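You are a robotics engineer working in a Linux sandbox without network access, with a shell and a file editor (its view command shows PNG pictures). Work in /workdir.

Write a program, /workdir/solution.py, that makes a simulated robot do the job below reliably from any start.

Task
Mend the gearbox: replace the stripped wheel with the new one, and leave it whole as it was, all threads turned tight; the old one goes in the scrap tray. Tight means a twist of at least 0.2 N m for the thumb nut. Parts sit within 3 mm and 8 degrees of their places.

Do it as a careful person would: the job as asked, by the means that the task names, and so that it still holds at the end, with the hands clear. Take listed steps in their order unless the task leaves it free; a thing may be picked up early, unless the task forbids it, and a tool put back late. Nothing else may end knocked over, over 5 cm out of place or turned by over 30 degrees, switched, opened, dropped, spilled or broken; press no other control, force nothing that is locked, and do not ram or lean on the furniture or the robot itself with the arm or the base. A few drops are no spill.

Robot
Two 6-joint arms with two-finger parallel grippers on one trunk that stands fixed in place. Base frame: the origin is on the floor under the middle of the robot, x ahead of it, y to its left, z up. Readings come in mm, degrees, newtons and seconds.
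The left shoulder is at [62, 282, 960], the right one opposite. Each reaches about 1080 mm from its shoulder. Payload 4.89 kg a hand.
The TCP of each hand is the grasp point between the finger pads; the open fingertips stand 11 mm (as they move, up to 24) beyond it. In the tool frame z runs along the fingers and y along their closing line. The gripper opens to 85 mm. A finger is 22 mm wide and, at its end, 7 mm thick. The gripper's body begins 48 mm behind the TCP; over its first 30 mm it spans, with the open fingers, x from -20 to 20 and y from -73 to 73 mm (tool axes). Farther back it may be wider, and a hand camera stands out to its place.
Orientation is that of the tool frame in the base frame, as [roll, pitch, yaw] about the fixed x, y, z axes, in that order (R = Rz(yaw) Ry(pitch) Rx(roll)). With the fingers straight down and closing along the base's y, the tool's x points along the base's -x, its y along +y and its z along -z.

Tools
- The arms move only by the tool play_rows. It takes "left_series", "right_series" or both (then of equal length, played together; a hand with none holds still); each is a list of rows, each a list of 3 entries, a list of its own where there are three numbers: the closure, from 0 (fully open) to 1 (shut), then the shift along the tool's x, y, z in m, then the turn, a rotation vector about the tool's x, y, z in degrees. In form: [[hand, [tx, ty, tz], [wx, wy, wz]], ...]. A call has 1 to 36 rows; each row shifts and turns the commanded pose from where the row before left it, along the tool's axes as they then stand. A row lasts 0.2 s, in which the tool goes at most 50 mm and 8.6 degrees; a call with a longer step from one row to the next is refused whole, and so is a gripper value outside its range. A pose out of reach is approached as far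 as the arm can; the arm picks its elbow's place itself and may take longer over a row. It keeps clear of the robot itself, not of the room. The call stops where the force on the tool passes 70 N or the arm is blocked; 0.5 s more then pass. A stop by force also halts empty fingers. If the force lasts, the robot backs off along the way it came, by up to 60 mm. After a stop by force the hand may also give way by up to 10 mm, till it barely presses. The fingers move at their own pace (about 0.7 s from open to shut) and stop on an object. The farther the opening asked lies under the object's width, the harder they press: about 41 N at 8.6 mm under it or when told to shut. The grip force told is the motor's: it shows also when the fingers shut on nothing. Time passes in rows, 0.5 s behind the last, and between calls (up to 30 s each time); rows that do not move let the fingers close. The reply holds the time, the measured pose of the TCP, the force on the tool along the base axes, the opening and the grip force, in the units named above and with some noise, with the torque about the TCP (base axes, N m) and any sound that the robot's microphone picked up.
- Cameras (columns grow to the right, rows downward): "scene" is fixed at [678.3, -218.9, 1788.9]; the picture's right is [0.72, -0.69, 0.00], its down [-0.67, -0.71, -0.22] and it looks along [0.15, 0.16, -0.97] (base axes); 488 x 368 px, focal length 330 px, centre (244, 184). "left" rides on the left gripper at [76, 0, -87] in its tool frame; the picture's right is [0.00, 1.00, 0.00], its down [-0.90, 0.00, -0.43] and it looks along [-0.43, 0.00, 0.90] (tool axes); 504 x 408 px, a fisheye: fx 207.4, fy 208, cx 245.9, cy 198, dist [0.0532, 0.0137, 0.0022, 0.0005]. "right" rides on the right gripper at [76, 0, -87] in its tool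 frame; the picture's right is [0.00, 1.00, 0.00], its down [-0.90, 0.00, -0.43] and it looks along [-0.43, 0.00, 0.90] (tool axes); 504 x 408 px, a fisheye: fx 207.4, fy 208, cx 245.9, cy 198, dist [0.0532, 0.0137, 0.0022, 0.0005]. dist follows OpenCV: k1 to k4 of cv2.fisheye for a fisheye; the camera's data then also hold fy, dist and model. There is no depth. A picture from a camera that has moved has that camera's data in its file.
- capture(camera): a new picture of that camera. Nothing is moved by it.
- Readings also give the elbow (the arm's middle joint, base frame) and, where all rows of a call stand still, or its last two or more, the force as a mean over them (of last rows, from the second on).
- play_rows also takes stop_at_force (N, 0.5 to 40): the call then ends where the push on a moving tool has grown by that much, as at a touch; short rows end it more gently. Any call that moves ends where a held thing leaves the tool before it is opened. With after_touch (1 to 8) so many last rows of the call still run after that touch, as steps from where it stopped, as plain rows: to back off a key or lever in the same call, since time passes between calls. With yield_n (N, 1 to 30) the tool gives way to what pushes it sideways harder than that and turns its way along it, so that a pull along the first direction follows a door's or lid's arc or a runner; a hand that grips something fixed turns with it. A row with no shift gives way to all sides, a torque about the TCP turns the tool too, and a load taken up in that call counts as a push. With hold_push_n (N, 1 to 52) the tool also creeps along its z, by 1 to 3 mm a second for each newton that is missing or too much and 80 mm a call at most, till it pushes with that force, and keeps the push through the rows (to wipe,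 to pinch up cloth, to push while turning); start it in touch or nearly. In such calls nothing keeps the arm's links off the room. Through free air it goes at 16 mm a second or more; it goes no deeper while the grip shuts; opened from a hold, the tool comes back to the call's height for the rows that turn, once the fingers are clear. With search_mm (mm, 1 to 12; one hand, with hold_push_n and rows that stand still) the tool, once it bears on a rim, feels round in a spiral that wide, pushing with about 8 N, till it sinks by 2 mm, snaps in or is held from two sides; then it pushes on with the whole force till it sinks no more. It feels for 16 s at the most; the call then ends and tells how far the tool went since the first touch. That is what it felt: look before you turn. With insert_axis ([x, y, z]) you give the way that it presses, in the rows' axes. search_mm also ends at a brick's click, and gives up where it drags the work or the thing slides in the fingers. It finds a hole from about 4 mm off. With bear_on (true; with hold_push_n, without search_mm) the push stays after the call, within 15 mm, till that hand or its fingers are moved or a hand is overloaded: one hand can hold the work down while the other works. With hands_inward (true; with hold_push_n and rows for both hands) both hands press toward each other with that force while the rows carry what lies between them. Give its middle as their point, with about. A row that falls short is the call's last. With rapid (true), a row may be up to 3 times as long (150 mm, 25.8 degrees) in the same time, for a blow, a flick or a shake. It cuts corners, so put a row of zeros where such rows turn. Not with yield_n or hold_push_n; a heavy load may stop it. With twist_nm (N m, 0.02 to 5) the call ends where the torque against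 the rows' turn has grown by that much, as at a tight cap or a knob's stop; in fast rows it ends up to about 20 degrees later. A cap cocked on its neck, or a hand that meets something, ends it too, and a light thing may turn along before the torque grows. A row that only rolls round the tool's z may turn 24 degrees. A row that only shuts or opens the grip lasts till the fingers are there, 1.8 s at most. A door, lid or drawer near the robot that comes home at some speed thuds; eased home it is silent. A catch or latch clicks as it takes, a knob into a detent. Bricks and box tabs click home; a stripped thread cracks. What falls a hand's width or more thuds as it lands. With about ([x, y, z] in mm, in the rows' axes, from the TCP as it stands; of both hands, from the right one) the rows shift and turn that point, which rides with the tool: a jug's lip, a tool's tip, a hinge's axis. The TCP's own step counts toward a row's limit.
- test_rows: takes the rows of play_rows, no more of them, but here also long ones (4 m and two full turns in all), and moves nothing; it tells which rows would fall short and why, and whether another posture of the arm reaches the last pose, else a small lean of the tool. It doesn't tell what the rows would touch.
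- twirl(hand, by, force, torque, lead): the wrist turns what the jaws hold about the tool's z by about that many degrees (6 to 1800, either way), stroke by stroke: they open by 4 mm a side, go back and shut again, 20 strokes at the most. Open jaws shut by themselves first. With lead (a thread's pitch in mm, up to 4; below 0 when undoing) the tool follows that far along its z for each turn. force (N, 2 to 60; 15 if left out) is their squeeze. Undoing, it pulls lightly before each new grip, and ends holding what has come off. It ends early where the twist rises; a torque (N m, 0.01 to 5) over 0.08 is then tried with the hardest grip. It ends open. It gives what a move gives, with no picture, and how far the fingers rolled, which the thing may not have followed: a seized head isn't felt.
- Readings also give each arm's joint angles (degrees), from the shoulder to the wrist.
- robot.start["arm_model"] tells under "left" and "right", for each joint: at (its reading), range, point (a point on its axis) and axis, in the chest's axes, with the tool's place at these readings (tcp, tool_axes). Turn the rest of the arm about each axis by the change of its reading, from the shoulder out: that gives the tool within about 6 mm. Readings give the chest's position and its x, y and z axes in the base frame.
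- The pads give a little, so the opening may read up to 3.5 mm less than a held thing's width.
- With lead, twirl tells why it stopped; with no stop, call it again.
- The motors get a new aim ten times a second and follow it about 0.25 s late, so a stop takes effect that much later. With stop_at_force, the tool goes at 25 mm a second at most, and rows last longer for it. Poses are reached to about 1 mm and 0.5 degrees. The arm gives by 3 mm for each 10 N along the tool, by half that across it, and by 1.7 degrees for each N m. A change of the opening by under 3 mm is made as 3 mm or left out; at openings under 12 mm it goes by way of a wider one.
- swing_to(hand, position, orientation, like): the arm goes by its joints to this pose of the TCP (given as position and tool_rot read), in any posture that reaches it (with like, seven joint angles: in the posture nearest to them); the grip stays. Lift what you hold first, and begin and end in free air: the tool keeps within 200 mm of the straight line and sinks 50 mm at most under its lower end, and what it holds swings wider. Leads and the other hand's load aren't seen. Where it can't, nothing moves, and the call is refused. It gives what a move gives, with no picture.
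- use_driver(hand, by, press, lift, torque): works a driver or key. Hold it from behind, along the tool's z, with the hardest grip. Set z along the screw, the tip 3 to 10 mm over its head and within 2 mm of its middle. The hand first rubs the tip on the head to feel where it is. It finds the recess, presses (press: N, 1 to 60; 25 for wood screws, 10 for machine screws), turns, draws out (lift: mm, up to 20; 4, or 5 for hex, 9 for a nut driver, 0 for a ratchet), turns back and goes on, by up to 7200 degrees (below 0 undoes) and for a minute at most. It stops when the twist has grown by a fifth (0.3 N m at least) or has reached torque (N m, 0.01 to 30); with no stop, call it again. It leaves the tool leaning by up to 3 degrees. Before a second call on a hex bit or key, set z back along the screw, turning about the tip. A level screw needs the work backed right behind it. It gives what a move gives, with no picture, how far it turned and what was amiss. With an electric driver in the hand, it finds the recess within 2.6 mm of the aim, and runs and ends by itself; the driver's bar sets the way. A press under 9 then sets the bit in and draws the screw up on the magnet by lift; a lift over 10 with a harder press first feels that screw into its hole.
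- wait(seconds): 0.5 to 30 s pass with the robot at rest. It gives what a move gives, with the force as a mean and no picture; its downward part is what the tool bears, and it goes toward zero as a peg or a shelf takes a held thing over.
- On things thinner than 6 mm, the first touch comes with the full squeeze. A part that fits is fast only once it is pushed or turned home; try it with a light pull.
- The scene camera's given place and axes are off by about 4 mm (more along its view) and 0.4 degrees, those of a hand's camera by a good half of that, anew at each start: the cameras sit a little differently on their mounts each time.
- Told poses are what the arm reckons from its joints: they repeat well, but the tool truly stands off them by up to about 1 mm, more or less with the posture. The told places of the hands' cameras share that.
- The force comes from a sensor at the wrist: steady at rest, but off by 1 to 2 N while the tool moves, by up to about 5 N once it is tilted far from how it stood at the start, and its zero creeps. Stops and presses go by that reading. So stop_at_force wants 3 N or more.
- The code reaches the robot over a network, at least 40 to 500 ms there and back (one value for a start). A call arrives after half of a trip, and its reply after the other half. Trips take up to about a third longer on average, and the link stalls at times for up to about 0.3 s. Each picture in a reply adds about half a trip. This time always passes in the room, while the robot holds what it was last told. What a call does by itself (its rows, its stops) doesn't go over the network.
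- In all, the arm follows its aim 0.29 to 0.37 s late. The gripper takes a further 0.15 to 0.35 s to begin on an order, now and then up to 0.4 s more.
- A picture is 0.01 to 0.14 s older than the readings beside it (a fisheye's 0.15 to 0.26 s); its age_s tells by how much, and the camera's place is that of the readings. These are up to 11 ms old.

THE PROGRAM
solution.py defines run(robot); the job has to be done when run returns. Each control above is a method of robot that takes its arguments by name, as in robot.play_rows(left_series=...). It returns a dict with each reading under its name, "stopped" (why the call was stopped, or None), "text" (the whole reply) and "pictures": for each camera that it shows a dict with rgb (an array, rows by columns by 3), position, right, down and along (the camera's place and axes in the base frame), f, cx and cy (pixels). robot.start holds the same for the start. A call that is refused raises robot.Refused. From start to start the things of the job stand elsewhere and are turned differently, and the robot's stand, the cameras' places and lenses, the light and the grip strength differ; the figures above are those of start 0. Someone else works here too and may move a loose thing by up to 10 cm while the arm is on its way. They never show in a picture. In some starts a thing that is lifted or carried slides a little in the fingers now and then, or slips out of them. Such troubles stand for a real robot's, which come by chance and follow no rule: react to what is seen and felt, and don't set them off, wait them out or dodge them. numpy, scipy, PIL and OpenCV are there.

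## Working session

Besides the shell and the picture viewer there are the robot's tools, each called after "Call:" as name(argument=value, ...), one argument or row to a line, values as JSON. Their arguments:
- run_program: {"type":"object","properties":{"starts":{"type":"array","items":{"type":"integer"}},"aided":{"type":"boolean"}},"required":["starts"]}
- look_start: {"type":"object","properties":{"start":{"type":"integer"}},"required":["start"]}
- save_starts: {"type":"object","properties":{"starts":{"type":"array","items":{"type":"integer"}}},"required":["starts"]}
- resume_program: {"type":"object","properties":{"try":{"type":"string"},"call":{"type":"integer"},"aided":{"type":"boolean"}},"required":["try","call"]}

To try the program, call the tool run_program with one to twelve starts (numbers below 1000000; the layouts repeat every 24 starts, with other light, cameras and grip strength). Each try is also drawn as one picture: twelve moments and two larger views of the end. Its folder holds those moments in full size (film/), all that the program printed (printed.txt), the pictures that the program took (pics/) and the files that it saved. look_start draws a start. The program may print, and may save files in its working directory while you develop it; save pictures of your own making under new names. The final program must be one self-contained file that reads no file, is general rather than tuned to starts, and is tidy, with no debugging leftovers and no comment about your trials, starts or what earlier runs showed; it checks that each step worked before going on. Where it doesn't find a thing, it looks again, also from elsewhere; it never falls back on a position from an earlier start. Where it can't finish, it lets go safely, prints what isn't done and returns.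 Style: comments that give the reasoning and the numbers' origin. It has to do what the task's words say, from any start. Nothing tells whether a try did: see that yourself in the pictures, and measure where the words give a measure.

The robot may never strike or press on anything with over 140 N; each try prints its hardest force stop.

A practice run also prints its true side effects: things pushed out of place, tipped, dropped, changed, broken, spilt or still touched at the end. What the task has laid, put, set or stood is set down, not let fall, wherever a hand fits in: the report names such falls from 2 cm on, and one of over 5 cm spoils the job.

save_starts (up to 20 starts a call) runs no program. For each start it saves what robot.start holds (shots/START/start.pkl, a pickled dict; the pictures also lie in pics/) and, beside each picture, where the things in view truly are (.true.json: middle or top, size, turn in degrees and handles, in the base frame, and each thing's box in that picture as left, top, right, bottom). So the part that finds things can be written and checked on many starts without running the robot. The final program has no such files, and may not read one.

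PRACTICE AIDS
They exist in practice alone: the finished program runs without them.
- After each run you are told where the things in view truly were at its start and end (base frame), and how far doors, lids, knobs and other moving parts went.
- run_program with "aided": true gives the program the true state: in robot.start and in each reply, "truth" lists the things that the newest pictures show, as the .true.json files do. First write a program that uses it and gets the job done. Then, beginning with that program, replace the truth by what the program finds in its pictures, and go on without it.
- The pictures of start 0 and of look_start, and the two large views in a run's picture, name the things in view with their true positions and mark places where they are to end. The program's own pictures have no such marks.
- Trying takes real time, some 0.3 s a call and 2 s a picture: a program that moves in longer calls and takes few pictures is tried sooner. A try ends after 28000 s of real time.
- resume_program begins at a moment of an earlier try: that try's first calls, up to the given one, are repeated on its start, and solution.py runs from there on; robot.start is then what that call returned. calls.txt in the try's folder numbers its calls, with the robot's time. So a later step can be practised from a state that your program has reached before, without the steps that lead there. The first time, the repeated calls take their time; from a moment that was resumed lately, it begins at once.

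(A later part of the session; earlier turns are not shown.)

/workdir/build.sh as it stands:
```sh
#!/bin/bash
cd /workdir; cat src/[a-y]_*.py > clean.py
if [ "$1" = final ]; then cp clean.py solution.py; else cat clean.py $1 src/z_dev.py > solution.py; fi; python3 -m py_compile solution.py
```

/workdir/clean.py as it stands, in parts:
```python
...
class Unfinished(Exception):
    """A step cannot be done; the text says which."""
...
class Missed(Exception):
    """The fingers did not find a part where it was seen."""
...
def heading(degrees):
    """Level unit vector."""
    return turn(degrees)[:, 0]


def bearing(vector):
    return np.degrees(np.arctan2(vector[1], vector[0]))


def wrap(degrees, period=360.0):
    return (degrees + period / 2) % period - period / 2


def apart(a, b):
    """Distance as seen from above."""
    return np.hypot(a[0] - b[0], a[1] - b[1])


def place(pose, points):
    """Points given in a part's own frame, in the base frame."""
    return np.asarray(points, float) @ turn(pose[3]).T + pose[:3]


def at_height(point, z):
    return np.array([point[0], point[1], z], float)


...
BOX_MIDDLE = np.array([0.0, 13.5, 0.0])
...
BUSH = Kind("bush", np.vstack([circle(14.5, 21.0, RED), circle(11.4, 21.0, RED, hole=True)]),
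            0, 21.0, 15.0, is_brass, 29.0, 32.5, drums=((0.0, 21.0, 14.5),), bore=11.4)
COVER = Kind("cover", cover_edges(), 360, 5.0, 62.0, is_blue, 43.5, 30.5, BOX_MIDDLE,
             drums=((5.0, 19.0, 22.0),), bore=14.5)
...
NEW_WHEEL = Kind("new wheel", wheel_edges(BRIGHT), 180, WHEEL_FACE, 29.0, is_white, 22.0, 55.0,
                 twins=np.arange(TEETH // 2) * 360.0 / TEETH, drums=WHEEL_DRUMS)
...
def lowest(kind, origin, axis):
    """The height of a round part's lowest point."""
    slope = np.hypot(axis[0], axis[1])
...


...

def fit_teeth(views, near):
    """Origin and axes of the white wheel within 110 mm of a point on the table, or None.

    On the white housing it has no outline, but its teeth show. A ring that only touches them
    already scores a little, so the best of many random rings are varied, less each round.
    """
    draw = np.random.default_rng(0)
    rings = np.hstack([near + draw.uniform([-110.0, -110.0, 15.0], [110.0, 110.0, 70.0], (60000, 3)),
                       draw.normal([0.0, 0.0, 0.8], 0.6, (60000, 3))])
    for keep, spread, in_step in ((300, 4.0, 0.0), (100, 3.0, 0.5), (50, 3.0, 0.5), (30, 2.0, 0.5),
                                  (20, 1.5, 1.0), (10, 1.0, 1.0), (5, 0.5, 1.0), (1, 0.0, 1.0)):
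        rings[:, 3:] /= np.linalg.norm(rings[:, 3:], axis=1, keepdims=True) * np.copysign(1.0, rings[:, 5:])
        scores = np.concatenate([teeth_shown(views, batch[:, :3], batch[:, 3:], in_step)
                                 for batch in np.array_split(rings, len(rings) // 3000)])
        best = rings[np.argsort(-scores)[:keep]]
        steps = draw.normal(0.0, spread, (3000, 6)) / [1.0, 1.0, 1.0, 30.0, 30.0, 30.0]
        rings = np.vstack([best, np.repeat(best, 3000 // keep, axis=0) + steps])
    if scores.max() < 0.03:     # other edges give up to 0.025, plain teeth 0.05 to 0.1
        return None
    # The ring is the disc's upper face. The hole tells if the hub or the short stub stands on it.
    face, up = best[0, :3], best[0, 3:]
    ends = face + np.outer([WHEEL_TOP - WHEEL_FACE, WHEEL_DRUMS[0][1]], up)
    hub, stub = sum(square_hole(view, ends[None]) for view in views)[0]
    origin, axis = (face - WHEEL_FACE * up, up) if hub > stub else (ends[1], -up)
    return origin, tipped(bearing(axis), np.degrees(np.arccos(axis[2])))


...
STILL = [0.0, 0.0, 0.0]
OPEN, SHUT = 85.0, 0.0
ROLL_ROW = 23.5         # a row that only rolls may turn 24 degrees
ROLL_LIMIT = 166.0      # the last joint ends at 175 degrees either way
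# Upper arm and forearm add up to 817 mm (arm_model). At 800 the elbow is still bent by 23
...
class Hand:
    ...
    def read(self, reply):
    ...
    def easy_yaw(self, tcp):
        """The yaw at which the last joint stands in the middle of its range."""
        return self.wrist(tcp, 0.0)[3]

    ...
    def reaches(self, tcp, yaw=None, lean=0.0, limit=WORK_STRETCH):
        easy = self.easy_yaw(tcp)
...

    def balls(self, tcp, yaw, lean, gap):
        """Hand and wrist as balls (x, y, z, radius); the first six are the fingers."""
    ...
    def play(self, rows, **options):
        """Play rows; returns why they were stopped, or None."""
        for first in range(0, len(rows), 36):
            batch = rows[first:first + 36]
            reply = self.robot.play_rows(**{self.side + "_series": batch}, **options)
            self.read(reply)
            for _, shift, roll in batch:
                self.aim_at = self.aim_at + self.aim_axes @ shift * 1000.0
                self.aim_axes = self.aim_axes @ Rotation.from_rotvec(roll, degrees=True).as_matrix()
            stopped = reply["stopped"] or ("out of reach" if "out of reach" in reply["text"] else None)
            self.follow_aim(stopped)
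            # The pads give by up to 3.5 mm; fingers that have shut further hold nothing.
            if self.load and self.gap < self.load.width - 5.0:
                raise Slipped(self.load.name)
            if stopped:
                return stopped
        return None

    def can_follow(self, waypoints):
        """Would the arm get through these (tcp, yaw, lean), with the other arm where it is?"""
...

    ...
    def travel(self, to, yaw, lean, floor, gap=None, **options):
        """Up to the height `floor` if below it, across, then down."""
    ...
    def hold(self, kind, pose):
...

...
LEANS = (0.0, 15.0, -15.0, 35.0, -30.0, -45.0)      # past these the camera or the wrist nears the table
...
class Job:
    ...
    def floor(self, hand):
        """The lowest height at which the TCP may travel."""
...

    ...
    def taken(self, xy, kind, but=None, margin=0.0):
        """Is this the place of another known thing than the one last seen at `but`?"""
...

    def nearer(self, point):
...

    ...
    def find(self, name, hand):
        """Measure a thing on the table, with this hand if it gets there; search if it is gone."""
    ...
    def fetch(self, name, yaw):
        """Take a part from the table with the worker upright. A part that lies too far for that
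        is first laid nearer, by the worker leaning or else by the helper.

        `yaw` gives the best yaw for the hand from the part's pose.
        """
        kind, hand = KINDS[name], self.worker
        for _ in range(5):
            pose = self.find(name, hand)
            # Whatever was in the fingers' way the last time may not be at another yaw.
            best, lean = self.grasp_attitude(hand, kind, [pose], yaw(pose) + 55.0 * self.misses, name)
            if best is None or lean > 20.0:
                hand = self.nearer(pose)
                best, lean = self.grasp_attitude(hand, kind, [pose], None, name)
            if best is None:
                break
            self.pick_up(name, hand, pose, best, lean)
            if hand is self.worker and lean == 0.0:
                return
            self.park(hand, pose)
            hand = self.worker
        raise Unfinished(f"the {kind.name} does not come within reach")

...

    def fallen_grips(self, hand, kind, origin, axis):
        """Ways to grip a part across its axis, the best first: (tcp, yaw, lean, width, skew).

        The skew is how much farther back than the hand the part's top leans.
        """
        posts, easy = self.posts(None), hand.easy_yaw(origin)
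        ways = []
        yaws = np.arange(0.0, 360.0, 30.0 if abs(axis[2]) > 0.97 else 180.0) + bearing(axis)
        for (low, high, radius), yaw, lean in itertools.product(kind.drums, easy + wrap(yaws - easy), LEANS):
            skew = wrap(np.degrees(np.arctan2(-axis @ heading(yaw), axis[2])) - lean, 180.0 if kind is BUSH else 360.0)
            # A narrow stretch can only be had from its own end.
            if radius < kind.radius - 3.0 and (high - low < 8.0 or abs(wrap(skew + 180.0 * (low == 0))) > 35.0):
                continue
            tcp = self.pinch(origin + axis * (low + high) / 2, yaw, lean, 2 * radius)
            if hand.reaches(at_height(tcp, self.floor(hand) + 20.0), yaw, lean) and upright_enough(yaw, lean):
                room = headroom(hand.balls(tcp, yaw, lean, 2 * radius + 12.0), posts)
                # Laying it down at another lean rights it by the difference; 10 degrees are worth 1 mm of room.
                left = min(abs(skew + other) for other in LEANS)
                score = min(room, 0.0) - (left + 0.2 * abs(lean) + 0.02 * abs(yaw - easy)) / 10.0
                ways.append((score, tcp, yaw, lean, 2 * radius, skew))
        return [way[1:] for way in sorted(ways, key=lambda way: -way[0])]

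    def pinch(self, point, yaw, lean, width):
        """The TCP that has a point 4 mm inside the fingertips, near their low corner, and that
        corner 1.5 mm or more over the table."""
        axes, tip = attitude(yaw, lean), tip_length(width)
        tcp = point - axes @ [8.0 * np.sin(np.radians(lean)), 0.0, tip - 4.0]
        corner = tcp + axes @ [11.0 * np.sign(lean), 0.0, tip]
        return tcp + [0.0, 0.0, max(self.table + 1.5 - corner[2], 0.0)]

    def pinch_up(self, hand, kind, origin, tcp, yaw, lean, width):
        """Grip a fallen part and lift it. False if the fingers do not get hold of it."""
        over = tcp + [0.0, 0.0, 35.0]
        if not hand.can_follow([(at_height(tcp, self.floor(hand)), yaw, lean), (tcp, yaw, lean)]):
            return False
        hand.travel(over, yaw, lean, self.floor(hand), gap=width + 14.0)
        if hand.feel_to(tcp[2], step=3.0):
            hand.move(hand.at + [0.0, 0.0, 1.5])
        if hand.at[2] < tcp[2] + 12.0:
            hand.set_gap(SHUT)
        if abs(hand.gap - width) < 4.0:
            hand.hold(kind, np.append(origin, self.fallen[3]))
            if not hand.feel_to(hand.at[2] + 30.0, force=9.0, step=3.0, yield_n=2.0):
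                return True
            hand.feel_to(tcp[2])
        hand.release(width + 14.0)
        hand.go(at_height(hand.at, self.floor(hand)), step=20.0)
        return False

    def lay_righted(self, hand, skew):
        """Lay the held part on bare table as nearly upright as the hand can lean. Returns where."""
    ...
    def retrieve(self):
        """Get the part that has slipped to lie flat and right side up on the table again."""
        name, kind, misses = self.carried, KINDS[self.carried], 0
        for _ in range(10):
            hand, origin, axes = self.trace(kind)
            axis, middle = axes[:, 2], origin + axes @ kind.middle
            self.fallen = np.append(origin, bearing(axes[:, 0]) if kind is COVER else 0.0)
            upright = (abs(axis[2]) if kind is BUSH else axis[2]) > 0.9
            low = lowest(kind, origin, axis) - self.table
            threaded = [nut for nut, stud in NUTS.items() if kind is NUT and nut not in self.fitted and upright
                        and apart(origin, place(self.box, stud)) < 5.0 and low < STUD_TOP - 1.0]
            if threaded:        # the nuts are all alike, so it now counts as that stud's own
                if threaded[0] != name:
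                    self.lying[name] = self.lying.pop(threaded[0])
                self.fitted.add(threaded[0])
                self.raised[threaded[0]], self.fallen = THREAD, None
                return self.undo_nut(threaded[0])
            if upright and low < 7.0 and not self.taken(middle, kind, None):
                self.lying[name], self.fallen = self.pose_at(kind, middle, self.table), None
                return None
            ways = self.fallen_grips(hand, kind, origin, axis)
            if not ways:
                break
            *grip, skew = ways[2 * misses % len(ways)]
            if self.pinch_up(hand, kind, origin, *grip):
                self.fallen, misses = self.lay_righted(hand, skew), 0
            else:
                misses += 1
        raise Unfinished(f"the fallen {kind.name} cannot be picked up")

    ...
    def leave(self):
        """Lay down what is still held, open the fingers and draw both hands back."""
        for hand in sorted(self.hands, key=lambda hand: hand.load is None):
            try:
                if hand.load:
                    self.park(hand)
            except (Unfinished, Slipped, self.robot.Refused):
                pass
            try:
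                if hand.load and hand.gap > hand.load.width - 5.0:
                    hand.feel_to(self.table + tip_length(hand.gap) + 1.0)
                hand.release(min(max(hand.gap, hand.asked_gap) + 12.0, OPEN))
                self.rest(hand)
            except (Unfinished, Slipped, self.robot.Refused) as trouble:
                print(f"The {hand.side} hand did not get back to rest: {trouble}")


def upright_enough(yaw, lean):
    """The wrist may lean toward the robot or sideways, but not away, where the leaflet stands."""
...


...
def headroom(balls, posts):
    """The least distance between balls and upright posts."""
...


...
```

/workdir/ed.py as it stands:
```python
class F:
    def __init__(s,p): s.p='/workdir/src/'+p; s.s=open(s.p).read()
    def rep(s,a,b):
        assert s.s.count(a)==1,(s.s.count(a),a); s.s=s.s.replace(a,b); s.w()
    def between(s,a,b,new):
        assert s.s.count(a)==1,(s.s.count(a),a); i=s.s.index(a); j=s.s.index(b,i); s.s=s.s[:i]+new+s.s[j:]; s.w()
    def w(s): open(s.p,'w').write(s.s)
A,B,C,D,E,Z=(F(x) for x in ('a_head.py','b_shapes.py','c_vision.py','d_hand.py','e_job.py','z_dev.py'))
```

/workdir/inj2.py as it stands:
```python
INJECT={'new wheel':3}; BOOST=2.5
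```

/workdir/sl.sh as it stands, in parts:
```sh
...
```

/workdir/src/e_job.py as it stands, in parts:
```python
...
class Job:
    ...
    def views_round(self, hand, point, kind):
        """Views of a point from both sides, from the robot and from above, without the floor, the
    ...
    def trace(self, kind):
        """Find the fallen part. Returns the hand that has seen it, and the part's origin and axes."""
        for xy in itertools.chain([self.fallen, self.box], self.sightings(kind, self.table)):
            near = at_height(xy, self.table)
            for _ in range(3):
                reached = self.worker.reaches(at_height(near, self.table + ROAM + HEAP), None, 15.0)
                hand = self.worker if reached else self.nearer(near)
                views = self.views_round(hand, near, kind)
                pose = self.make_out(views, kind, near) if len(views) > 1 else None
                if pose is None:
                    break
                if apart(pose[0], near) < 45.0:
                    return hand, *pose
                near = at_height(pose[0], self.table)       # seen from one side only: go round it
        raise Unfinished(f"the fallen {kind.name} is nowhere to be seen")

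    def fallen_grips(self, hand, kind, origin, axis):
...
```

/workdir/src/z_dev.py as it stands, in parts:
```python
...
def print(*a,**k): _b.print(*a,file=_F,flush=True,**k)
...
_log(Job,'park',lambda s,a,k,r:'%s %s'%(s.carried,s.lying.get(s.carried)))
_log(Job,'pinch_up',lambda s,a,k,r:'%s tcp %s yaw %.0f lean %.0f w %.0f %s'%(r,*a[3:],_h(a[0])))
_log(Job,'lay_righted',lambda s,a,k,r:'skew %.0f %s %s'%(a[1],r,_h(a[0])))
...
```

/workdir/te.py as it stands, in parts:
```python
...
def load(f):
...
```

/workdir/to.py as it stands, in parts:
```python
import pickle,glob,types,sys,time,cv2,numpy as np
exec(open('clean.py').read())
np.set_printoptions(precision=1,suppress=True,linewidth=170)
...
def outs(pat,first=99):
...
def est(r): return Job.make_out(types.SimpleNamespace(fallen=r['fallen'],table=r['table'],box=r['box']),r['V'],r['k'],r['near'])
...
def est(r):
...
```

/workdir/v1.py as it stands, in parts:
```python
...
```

View /workdir/g.png

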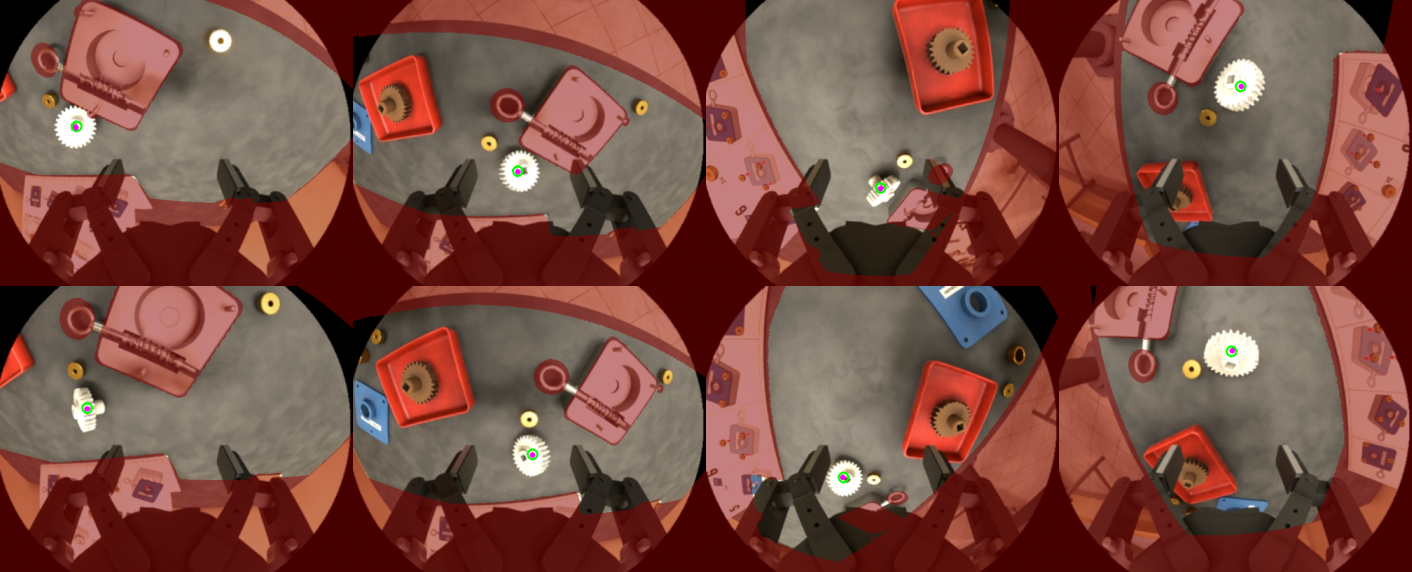

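```bash
cd /workdir && python3 - <<'EOF'
from ed import *
D.rep('''            # The pads give by up to 3.5 mm; fingers that have shut further hold nothing.
            if self.load and self.gap < self.load.width - 5.0:
''','''            if self.load and self.gap < EMPTY:
''')
D.rep('''OPEN, SHUT = 85.0, 0.0
''','''OPEN, SHUT = 85.0, 0.0
EMPTY = 10.0            # no part is under 15 mm across, and the pads give by 3.5 mm at the most
''')
E.rep("if hand.load and hand.gap > hand.load.width - 5.0:","if hand.load and hand.gap > EMPTY:")
E.between('    def fallen_grips(','    def pinch(','''    def fallen_grips(self, hand, kind, origin, axis):
        """Ways to grip a fallen part, the best first: (tcp, yaw, lean, least gap, width, skew).

        The skew is how much farther back than the hand the part's top leans.
        """
        posts, easy = self.posts(None), hand.easy_yaw(origin)
        grips = []
        yaws = np.arange(0.0, 360.0, 30.0 if abs(axis[2]) > 0.97 else 180.0) + bearing(axis)
        for (low, high, radius), yaw, lean in itertools.product(kind.drums, easy + wrap(yaws - easy), LEANS):
            skew = wrap(np.degrees(np.arctan2(-axis @ heading(yaw), axis[2])) - lean, 180.0 if kind is BUSH else 360.0)
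            # A narrow stretch can only be had from its own end, and the shorter it is, the more
            # squarely, or the fingertips' corners meet the wide stretch under it.
            slant = abs(wrap(skew + 180.0 * (low == 0)))
            if radius > kind.radius - 3.0 or slant < 2.2 * (high - low - 4.0):
                # Laying it down at another lean rights it by the difference.
                left = min(abs(skew + other) for other in LEANS)
                grips.append((left, origin + axis * (low + high) / 2, yaw, lean, 2 * radius - 4.0, 2 * radius, skew))
        if kind is not COVER:
            # At the end of the reach there is no choice of yaw. Last of all, take it anyhow and lay it nearer.
            middle = origin + axis * kind.drums[-1][1] / 2
            grips += [(250.0, middle, easy + swerve, lean, EMPTY, 2 * kind.radius + 8.0, -lean)
                      for swerve in (0.0, 30.0, -30.0) for lean in (15.0, 35.0)]
        ways = []
        for left, point, yaw, lean, least, width, skew in grips:
            tcp = self.pinch(point, yaw, lean, width)
            if hand.reaches(at_height(tcp, self.floor(hand) + 20.0), yaw, lean) and upright_enough(yaw, lean):
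                room = headroom(hand.balls(tcp, yaw, lean, width + 12.0), posts)
                # 10 degrees of tilt that is left over are worth 1 mm of room.
                score = min(room, 0.0) - (left + 0.2 * abs(lean) + 0.02 * abs(yaw - easy)) / 10.0
                ways.append((score, tcp, yaw, lean, least, width, skew))
        return [way[1:] for way in sorted(ways, key=lambda way: -way[0])]

''')
E.rep('''    def pinch_up(self, hand, kind, origin, tcp, yaw, lean, width):
        """Grip a fallen part and lift it. False if the fingers do not get hold of it."""
        over = tcp + [0.0, 0.0, 35.0]
        if not hand.can_follow([(at_height(tcp, self.floor(hand)), yaw, lean), (tcp, yaw, lean)]):
            return False
        hand.travel(over, yaw''','''    def pinch_up(self, hand, kind, origin, tcp, yaw, lean, least, width):
        """Grip a fallen part and lift it. False if the fingers do not get hold of it."""
        hand.travel(tcp + [0.0, 0.0, 35.0], yaw''')
E.rep("        if abs(hand.gap - width) < 4.0:\n            hand.hold(kind, np.append(origin","        if least < hand.gap < width + 4.0:\n            hand.hold(kind, np.append(origin")
E.rep('''            upright = (abs(axis[2]) if kind is BUSH else axis[2]) > 0.9
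            low = lowest(kind, origin, axis) - self.table
''','''            upright = (abs(axis[2]) if kind is BUSH else axis[2]) > 0.9
            low = lowest(kind, origin, axis) - self.table
            # With nothing to lean on, a part lies level even if it seems tilted by 25 degrees.
            alone = headroom(np.append(at_height(middle, self.table), kind.radius + 4.0)[None], self.posts(None)) > 0.0
''')
E.rep("if upright and low < 7.0 and not self.taken(middle, kind, None):","if upright and (alone or abs(axis[2]) > 0.997) and low < 7.0 and not self.taken(middle, kind):")
E.rep('''            if not ways:
                break
            *grip, skew = ways[2 * misses % len(ways)]
            if self.pinch_up(hand, kind, origin, *grip):
                self.fallen, misses = self.lay_righted(hand, skew), 0
''','''            way = next((way for way in ways[2 * misses:] + ways[:2 * misses]
                        if hand.can_follow([(at_height(way[0], self.floor(hand)), *way[1:3]), way[:3]])), None)
            if way is None:
                break
            if self.pinch_up(hand, kind, origin, *way[:-1]):
                self.fallen, misses = self.lay_righted(hand, way[-1]), 0
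''')
E.rep('''        for _ in range(5):
            pose = self.find(name, hand)
            # Whatever''','''        for _ in range(5):
            try:
                pose = self.find(name, hand)
            except Unfinished:
                if name not in self.lying:
                    raise
                # It lies level nowhere, so it may have been knocked over.
                self.carried, self.fallen = name, self.lying.pop(name)
                raise Missed(name) from None
            # Whatever''')
Z.rep("'%s tcp %s yaw %.0f lean %.0f w %.0f %s'","'%s tcp %s yaw %.0f lean %.0f w %.0f..%.0f %s'")
EOF
echo "INJECT={'new wheel':2,'thumb nut':1,'bush':1,'cover':1}; BOOST=2" > inj2.py; ./build.sh inj2.py; python3 lint.py | tail -3
```

```text
no attr set()
never used set()
long []
```

Call:
run_program(
  starts=[0,1,3,7,9,11],
  aided=true,
)

```text
start 0: the program ran to its end; ended at 814 s after 446 calls; force stops 0; side effects: none; picture: runs/031_start0/film.png
truly, at the start (base frame, mm): gear housing middle [841.0, 78.0, 765.0], turned -33.0 degrees; worm shaft middle [880.0, 84.0, 758.0], turned -33.0 degrees; new wheel middle [888.0, 280.0, 763.0], turned -167.0 degrees; gear cover middle [841.0, 78.0, 781.0], turned -33.0 degrees; thumb nut middle [777.0, 61.0, 784.0], turned -33.0 degrees; thumb nut middle [851.0, 12.0, 784.0], turned -33.0 degrees; thumb nut middle [868.0, 119.0, 784.0], turned -33.0 degrees; stripped wheel middle [834.0, 66.0, 766.0], turned -33.0 degrees; scrap tray top [702.0, -194.0, 744.0], turned -96.0 degrees; scrap tray middle [702.0, -194.0, 755.0], turned -96.0 degrees
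truly, at the end (base frame, mm): gear housing middle [840.0, 78.0, 765.0], turned -31.0 degrees; worm shaft middle [879.0, 86.0, 758.0], turned -31.0 degrees; new wheel middle [833.0, 67.0, 766.0], turned 149.0 degrees; bronze bush middle [834.0, 66.0, 777.0], turned 86.0 degrees; gear cover middle [850.0, -52.0, 766.0], turned -7.0 degrees; thumb nut middle [720.0, 51.0, 747.0], turned -36.0 degrees; thumb nut middle [800.0, -39.0, 747.0], turned 114.0 degrees; thumb nut middle [745.0, -5.0, 747.0], turned 108.0 degrees; stripped wheel middle [703.0, -194.0, 767.0], turned -32.0 degrees; scrap tray top [702.0, -194.0, 744.0], turned -96.0 degrees; scrap tray middle [702.0, -194.0, 755.0], turned -96.0 degrees

start 1: the program ran to its end; ended at 847 s after 451 calls; force stops 0; side effects: none; picture: runs/031_start1/film.png
truly, at the start (base frame, mm): gear housing middle [832.0, -48.0, 765.0], turned -111.0 degrees; worm shaft middle [846.0, -85.0, 758.0], turned -111.0 degrees; new wheel middle [936.0, 90.0, 763.0], turned -53.0 degrees; bronze bush middle [819.0, -43.0, 777.0], turned -111.0 degrees; gear cover middle [832.0, -48.0, 781.0], turned -111.0 degrees; thumb nut middle [801.0, 11.0, 784.0], turned -111.0 degrees; thumb nut middle [770.0, -72.0, 784.0], turned -111.0 degrees; thumb nut middle [878.0, -65.0, 784.0], turned -111.0 degrees; stripped wheel middle [819.0, -43.0, 766.0], turned -111.0 degrees; scrap tray top [849.0, -339.0, 744.0], turned -72.0 degrees; scrap tray middle [849.0, -339.0, 755.0], turned -72.0 degrees
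truly, at the end (base frame, mm): gear housing middle [832.0, -49.0, 765.0], turned -110.0 degrees; worm shaft middle [847.0, -86.0, 758.0], turned -110.0 degrees; new wheel middle [1057.0, -33.0, 771.0], turned -116.0 degrees; bronze bush middle [796.0, -495.0, 750.0], turned -42.0 degrees; gear cover middle [921.0, -510.0, 750.0], turned -51.0 degrees; thumb nut middle [771.0, 61.0, 747.0], turned -106.0 degrees; thumb nut middle [886.0, -172.0, 747.0], turned 23.0 degrees; thumb nut middle [771.0, -441.0, 747.0], turned 15.0 degrees; stripped wheel middle [849.0, -339.0, 767.0], turned -132.0 degrees; scrap tray top [849.0, -339.0, 744.0], turned -72.0 degrees

start 3: the program ran to its end; ended at 1407 s after 754 calls; force stops 0; side effects: none; picture: runs/031_start3/film.png
truly, at the start (base frame, mm): gear housing middle [743.0, 36.0, 765.0], turned -53.0 degrees; worm shaft middle [781.0, 29.0, 758.0], turned -53.0 degrees; new wheel middle [814.0, 197.0, 763.0], turned -70.0 degrees; bronze bush middle [732.0, 28.0, 777.0], turned -53.0 degrees; gear cover middle [743.0, 36.0, 781.0], turned -53.0 degrees; thumb nut middle [676.0, 42.0, 784.0], turned -53.0 degrees; thumb nut middle [730.0, -29.0, 784.0], turned -53.0 degrees; thumb nut middle [782.0, 66.0, 784.0], turned -53.0 degrees; stripped wheel middle [732.0, 28.0, 766.0], turned -53.0 degrees; scrap tray top [936.0, -16.0, 744.0], turned 101.0 degrees
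truly, at the end (base frame, mm): gear housing middle [741.0, 36.0, 765.0], turned -53.0 degrees; worm shaft middle [780.0, 29.0, 758.0], turned -53.0 degrees; new wheel middle [730.0, 28.0, 766.0], turned -53.0 degrees; bronze bush middle [730.0, 27.0, 777.0], turned 23.0 degrees; gear cover middle [740.0, 35.0, 781.0], turned -53.0 degrees; thumb nut middle [675.0, 41.0, 784.0], turned 28.0 degrees; thumb nut middle [727.0, -29.0, 784.0], turned 88.0 degrees; thumb nut middle [780.0, 66.0, 784.0], turned 82.0 degrees; stripped wheel middle [936.0, -16.0, 767.0], turned -52.0 degrees; scrap tray top [936.0, -16.0, 744.0], turned 101.0 degrees

start 7: the program ran to its end; ended at 1620 s after 889 calls; force stops 0; side effects: none; picture: runs/031_start7/film.png
truly, at the start (base frame, mm): gear housing middle [775.0, -55.0, 765.0], turned -30.0 degrees; worm shaft middle [814.0, -47.0, 758.0], turned -30.0 degrees; new wheel middle [953.0, -59.0, 763.0], turned 168.0 degrees; bronze bush middle [769.0, -67.0, 777.0], turned -30.0 degrees; gear cover middle [775.0, -55.0, 781.0], turned -30.0 degrees; thumb nut middle [712.0, -76.0, 784.0], turned -30.0 degrees; thumb nut middle [788.0, -120.0, 784.0], turned -30.0 degrees; thumb nut middle [800.0, -12.0, 784.0], turned -30.0 degrees; stripped wheel middle [769.0, -67.0, 766.0], turned -30.0 degrees; scrap tray top [851.0, -246.0, 744.0], turned -96.0 degrees; scrap tray middle [851.0, -246.0, 755.0], turned -96.0 degrees
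truly, at the end (base frame, mm): gear housing middle [775.0, -57.0, 765.0], turned -31.0 degrees; worm shaft middle [813.0, -49.0, 758.0], turned -31.0 degrees; new wheel middle [769.0, -69.0, 766.0], turned 148.0 degrees; bronze bush middle [768.0, -69.0, 777.0], turned -8.0 degrees; gear cover middle [776.0, -57.0, 781.0], turned -32.0 degrees; thumb nut middle [712.0, -76.0, 784.0], turned -12.0 degrees; thumb nut middle [787.0, -122.0, 784.0], turned 104.0 degrees; thumb nut middle [801.0, -15.0, 784.0], turned 84.0 degrees; stripped wheel middle [851.0, -247.0, 767.0], turned -30.0 degrees; scrap tray top [851.0, -246.0, 744.0], turned -96.0 degrees

start 9: the program ran to its end; ended at 2031 s after 1088 calls; force stops 0; side effects: none; picture: runs/031_start9/film.png
truly, at the start (base frame, mm): gear housing middle [800.0, 43.0, 765.0], turned -53.0 degrees; worm shaft middle [839.0, 35.0, 758.0], turned -53.0 degrees; new wheel middle [941.0, 171.0, 763.0], turned -23.0 degrees; bronze bush middle [789.0, 35.0, 777.0], turned -53.0 degrees; gear cover middle [800.0, 43.0, 781.0], turned -53.0 degrees; thumb nut middle [734.0, 48.0, 784.0], turned -53.0 degrees; thumb nut middle [787.0, -22.0, 784.0], turned -53.0 degrees; thumb nut middle [840.0, 72.0, 784.0], turned -53.0 degrees; stripped wheel middle [789.0, 35.0, 766.0], turned -53.0 degrees; scrap tray top [806.0, -149.0, 744.0], turned 6.0 degrees; scrap tray middle [806.0, -149.0, 755.0], turned 6.0 degrees
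truly, at the end (base frame, mm): gear housing middle [799.0, 44.0, 765.0], turned -54.0 degrees; worm shaft middle [838.0, 36.0, 758.0], turned -54.0 degrees; new wheel middle [788.0, 36.0, 766.0], turned -54.0 degrees; bronze bush middle [788.0, 35.0, 777.0], turned -175.0 degrees; gear cover middle [800.0, 43.0, 781.0], turned -54.0 degrees; thumb nut middle [733.0, 51.0, 784.0], turned -151.0 degrees; thumb nut middle [785.0, -21.0, 784.0], turned -69.0 degrees; thumb nut middle [839.0, 73.0, 784.0], turned 1.0 degrees; stripped wheel middle [804.0, -151.0, 767.0], turned -66.0 degrees; scrap tray top [806.0, -149.0, 744.0], turned 6.0 degrees

start 11: the program ran to its end; ended at 976 s after 517 calls; force stops 0; side effects: none; picture: runs/031_start11/film.png
truly, at the start (base frame, mm): gear housing middle [832.0, 6.0, 765.0], turned -33.0 degrees; worm shaft middle [871.0, 12.0, 758.0], turned -33.0 degrees; new wheel middle [849.0, 168.0, 763.0], turned 63.0 degrees; bronze bush middle [825.0, -5.0, 777.0], turned -33.0 degrees; gear cover middle [832.0, 6.0, 781.0], turned -33.0 degrees; thumb nut middle [768.0, -12.0, 784.0], turned -33.0 degrees; thumb nut middle [842.0, -59.0, 784.0], turned -33.0 degrees; thumb nut middle [859.0, 48.0, 784.0], turned -33.0 degrees; stripped wheel middle [825.0, -5.0, 766.0], turned -33.0 degrees; scrap tray top [824.0, -194.0, 744.0], turned -67.0 degrees; scrap tray middle [824.0, -194.0, 755.0], turned -67.0 degrees
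truly, at the end (base frame, mm): gear housing middle [816.0, 15.0, 765.0], turned -33.0 degrees; worm shaft middle [856.0, 22.0, 758.0], turned -33.0 degrees; new wheel middle [799.0, 5.0, 770.0], turned 77.0 degrees; bronze bush middle [885.0, 286.0, 750.0], turned -33.0 degrees; gear cover middle [764.0, 265.0, 750.0], turned -33.0 degrees; thumb nut middle [729.0, 106.0, 747.0], turned -31.0 degrees; thumb nut middle [730.0, -75.0, 747.0], turned 114.0 degrees; thumb nut middle [910.0, 230.0, 747.0], turned 131.0 degrees; stripped wheel middle [824.0, -195.0, 767.0], turned -46.0 degrees; scrap tray top [824.0, -194.0, 744.0], turned -67.0 degrees
```

```bash
cd /workdir && ./sl.sh 031
```

```text
== runs/031_start0 Stopped, as the fallen cover cannot be picked up. Not done: put on the cover; run down thu 
153 thumb nut: [0/0 e1 @777,60,790]ok
493 bush l: [165/0 e1 @832,67,777]+[0/0 e1]ok
611 new wheel: [1/0 e1 @888,280,763]ok
641 new wheel: [1/0 e1 @888,279,763]ok
701 bush l: [0/0 e1 @709,109,750]ok
772 cover l: [14/16 e3 @850,-52,766][15/16 e4]FAIL
== runs/031_start1 Stopped, as the fallen new wheel cannot be picked up. Not done: put in the new wheel; put  
143 thumb nut: [0/0 e1 @801,10,790]ok
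449 cover r: [0/0 e1 @832,-49,781]+[0/0 e1]ok
534 bush r: [0/0 e2 @820,-44,777]+[29/0 e135][0/0 e2][176/0 e1]ok
739 new wheel: [1/0 e1 @783,-222,764]ok
774 new wheel: [none/90  @1057,-33,771][none/90 ][90/90 e2]FAIL
== runs/031_start3 The gearbox is mended. 0.35 0.35 0.33 
146 thumb nut: [0/0 e1 @677,41,790]ok
490 bush l: [0/0 e1 @732,29,777]+[0/0 e1]ok
638 bush l: [178/180 e1 @662,137,750][176/180 e1]ok
751 thumb nut: [88/90 e1 @670,-14,753]+[0/0 e1]ok
== runs/031_start7 The gearbox is mended. 0.30 0.36 0.29 
146 thumb nut: [0/0 e1 @713,-76,790]ok
483 bush r: [97/73 e3 @763,-91,783]+[178/0 e0]ok
598 new wheel: [0/0 e1 @953,-60,764]ok
642 new wheel: [1/0 e1 @970,-73,764]ok
749 bush r: [0/0 e1 @720,-229,750]ok
820 cover r: [15/18 e2 @875,-99,766][15/18 e2]+[0/0 e2]okM
1029 thumb nu: [0/6 e1 @777,-63,798][0/6 e1]+[0/0 e1]ok
== runs/031_start9 The gearbox is mended. 0.29 0.29 0.30 
271 thumb nut: [0/0 e1 @787,-22,790]ok
497 bush l: [168/0 e1 @789,35,777]+[176/0 e1]ok
630 new wheel: [0/0 e1 @929,344,763]ok
670 new wheel: [1/0 e1 @789,35,766]+[1/0 e1]ok
816 bush l: [0/0 e1 @867,47,782][0/0 e1]+[179/0 e1]ok
957 cover l: [0/0 e0 @799,42,781]+[0/0 e1]ok
1071 thumb nu: [0/0 e1 @848,41,784][0/0 e1]+[0/0 e1]ok
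1444 thumb nu: [none/0  @785,-21,784][143/0 e118][none/0 ][89/90 e2]+[62/54 e1]+ok
1639 thumb nu: [0/0 e1 @828,246,747][0/0 e1]ok
1682 thumb nu: [180/180 e1 @817,287,747]+[0/0 e1]ok
== runs/031_start11 Stopped, as the fallen new wheel is nowhere to be seen. Not done: put in the new wheel; pu 
159 thumb nut: [0/0 e1 @752,-2,790]ok
568 new wheel: [133/131 e1 @803,-4,771]+[1/0 e0]ok
652 new wheel: [none/131  @799,5,770][none/131 ][none/131 ][none/131 ][none/131 ]FAIL
```

```bash
cd /workdir && cat > te2.py <<'EOF'
from to import *
import sys
src=open('clean.py').read(); a=src.index('def fit_teeth('); b=src.index('# -----',a)
exec(src[a:b].replace('if scores.max() < 0.03:','global S; S=scores.max()\n    if 0:').replace('origin, axis = (face','S=(round(S,3),round(float(hub),1),round(float(stub),1)); origin, axis = (face'))
for f in sys.argv[1:]:
  for r in outs('runs/'+f):
    if r['kind']!='new wheel': continue
    o,ax=fit_teeth(r['V'],r['near']); T=r['truth'][0]; print(f,[float(x) for x in S],'d%.0f'%apart(r['near'],T['centre']),'tilt %.0f/%d az %.0f'%(np.degrees(np.arccos(ax[2,2])),T['tilt'],bearing(ax[:,2])),o+ax[:,2]*23.5-T['centre'])
EOF
OMP_NUM_THREADS=1 python3 te2.py 031_start11 | head -7; OMP_NUM_THREADS=1 python3 v1.py 031_start11:3 031_start0:8;  grep -A12 "SLIP 772" runs/031_start0/log.txt | grep -v "fit7" | cut -c1-220
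```

```text
031_start11 [0.046, 0.3, 2.3] d10 tilt 133/131 az -125 [ 0.7  0.2 -0.4]
031_start11 [0.079, 4.0, 1.4] d8 tilt 1/0 az -149 [0.1 0.1 0.3]
031_start11 [0.024, 0.4, 2.5] d10 tilt 134/131 az 174 [0.2 0.5 1.2]
031_start11 [0.024, 0.4, 2.3] d10 tilt 133/131 az 174 [0.1 0.7 1.6]
031_start11 [0.011, 0.0, 0.1] d584 tilt 167/131 az 173 [-122.1 -620.1   23.7]
031_start11 [0.021, 1.0, 1.0] d351 tilt 72/131 az -172 [ 313.6 -158.1   32.4]
031_start11 [0.018, 0.3, 0.0] d303 tilt 58/131 az -173 [279.1 117.1  39.2]
031_start11:3 3 new wheel none 131 []
  SLIP 772 #420 cover l [834.   54.3 831.3] y-31.4 l-0.1 F[0.18 0.03 0.36] T-0.02 gap66.1
     [([850.0, -52.0, 766.0], 16), ([850.0, -52.0, 766.0], 16)]
  seat772 raised Slipped('cover')
The cover slipped out of the fingers.
  OUT 784 #431 cover 4 tilt 14 az -100 low 15.7 ([850.0, -52.0, 766.0], 16, array([0.63, 1.02, 3.03]))
   fit802 #441 cover [848.77 -71.65 756.81  -4.43] q0.41 err [-0.19 -6.19] dz 16.8 yaw 2.6 tilt 16
   fit802 #441 cover [852.91 -65.57 756.81  -6.76] q0.42 err [ 4.5  -0.17] dz 16.8 yaw 0.2 tilt 16
   fit802 #441 cover [851.19 -59.07 756.81  -9.72] q0.22 err [3.47 6.23] dz 16.8 yaw -2.7 tilt 16
   fit802 #441 cover [849.41 -63.5  756.81  -7.45] q0.44 err [1.16 1.89] dz 16.8 yaw -0.5 tilt 16Traceback (most recent call last):
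  File "/workdir/v1.py", line 16, in <module>
    f,i=a.split(':'); r=outs('runs/'+f)[int(i)]; ims+=show(r); print(a,one((i,r)))
                        ~~~~~~~~~~~~~~~^^^^^^^^
IndexError: list index out of range
```

View /workdir/g.png

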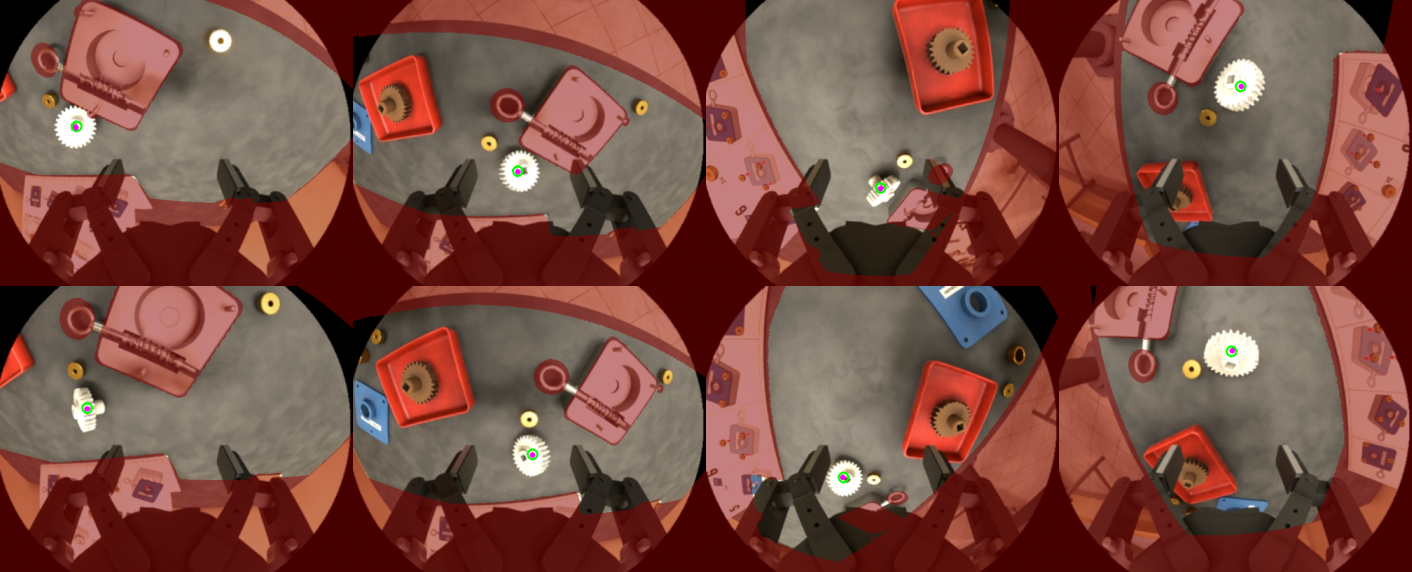

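```bash
cd /workdir && python3 - <<'EOF'
from ed import *
C.rep('''def fit_teeth(views, near):
    """Origin and axes of the white wheel within 110 mm of a point on the table, or None.
''','''def fit_teeth(views, near, least=0.03):
    """Origin and axes of the white wheel within 110 mm of a point on the table, or None if its
    teeth score under `least`: other edges give up to 0.025, teeth in plain view 0.05 to 0.1.
''')
C.rep("    if scores.max() < 0.03:     # other edges give up to 0.025, plain teeth 0.05 to 0.1\n","    if scores.max() < least:\n")
E.rep('''        raise Unfinished(f"the fallen {kind.name} is nowhere to be seen")
''','''        if kind is NEW_WHEEL:       # then it is on the housing, with its teeth turned from the cameras
            near = place(self.box, BOX_MIDDLE)
            pose = fit_teeth(self.views_round(self.worker, near, kind), near, 0.018)
            if pose is not None:
                return self.worker, *pose
        raise Unfinished(f"the fallen {kind.name} is nowhere to be seen")
''')
E.rep('''        yaws = np.arange(0.0, 360.0, 30.0 if abs(axis[2]) > 0.97 else 180.0) + bearing(axis)
''','''        yaws = np.arange(0.0, 360.0, 15.0) + bearing(axis)
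''')
E.rep('''            if radius > kind.radius - 3.0 or slant < 2.2 * (high - low - 4.0):
                # Laying it down at another lean rights it by the difference.
                left = min(abs(skew + other) for other in LEANS)
''','''            across = np.degrees(np.arcsin(abs(axis @ heading(yaw + 90.0))))     # the pads square this up
            if across < 22.0 and (radius > kind.radius - 3.0 or slant < 2.2 * (high - low - 4.0)):
                # Laying it down at another lean rights it by the difference.
                left = min(abs(skew + other) for other in LEANS) + across
''')
E.rep("ways[2 * misses:] + ways[:2 * misses]","ways[3 * misses ** 2:] + ways[:3 * misses ** 2]")
EOF
./build.sh inj2.py; python3 lint.py | tail -3; sed -n '/def retrieve/,/cannot be picked/p' src/e_job.py | tail -14; cat > tg.py <<'EOF'
from to import *
import collections
class Rb: start=pickle.load(open('shots/0/start.pkl','rb'))
for f,i in (('031_start0',-1),('030_start1',-1),('031_start11',2),('031_start1',-1)):
    r=outs('runs/'+f)[i]; p=est(r) or fit_teeth(r['V'],r['near'],0.018); j=Job(Rb); j.box=r['box']; j.table=r['table']; j.lying=r['lying']; j.fitted=r['fitted']; j.fallen=r['fallen']
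    t=time.time(); w=j.fallen_grips(j.nearer(p[0]),r['k'],p[0],p[1][:,2]); print(f,len(w),'%.1fs'%(time.time()-t),[tuple(int(x) for x in a[1:]) for a in w[:3]])
EOF
OMP_NUM_THREADS=1 python3 tg.py
```

```text
no attr set()
never used set()
long []
                return self.undo_nut(threaded[0])
            if upright and (alone or abs(axis[2]) > 0.997) and low < 7.0 and not self.taken(middle, kind):
                self.lying[name], self.fallen = self.pose_at(kind, middle, self.table), None
                return None
            ways = self.fallen_grips(hand, kind, origin, axis)
            way = next((way for way in ways[3 * misses ** 2:] + ways[:3 * misses ** 2]
                        if hand.can_follow([(at_height(way[0], self.floor(hand)), *way[1:3]), way[:3]])), None)
            if way is None:
                break
            if self.pinch_up(hand, kind, origin, *way[:-1]):
                self.fallen, misses = self.lay_righted(hand, way[-1]), 0
            else:
                misses += 1
        raise Unfinished(f"the fallen {kind.name} cannot be picked up")
031_start0 49 0.0s [(79, 0, 40, 44, 14), (-100, 0, 40, 44, -14), (79, 15, 40, 44, 0)]
030_start1 22 0.0s [(131, -45, 56, 60, -94), (131, -30, 56, 60, -109), (-108, -15, 56, 60, 154)]
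031_start11 204 0.1s [(16, 0, 56, 60, 0), (16, 0, 18, 22, 0), (31, 0, 56, 60, 0)]
031_start1 0 0.0s []
```

```bash
cd /workdir && python3 - <<'EOF'
from ed import *
E.rep('''            ways = self.fallen_grips(hand, kind, origin, axis)
            way = next((way for way in ways[3 * misses ** 2:] + ways[:3 * misses ** 2]
''','''            ways = self.fallen_grips(hand, kind, origin, axis)
            skip = 3 * misses ** 2      # ways that rank alike differ little
            way = next((way for way in ways[skip:] + ways[:skip]
''')
EOF
echo "INJECT={'new wheel':1,'thumb nut':1,'bush':1,'cover':2,'stripped wheel':1}; BOOST=1.5" > inj2.py; ./build.sh inj2.py; python3 lint.py | tail -3; rm -rf src_v31; cp -r src src_v31; df -h /workdir | tail -1
```

```text
no attr set()
never used set()
long []
/dev/vda        252G  4.8G   77G   6% /
```

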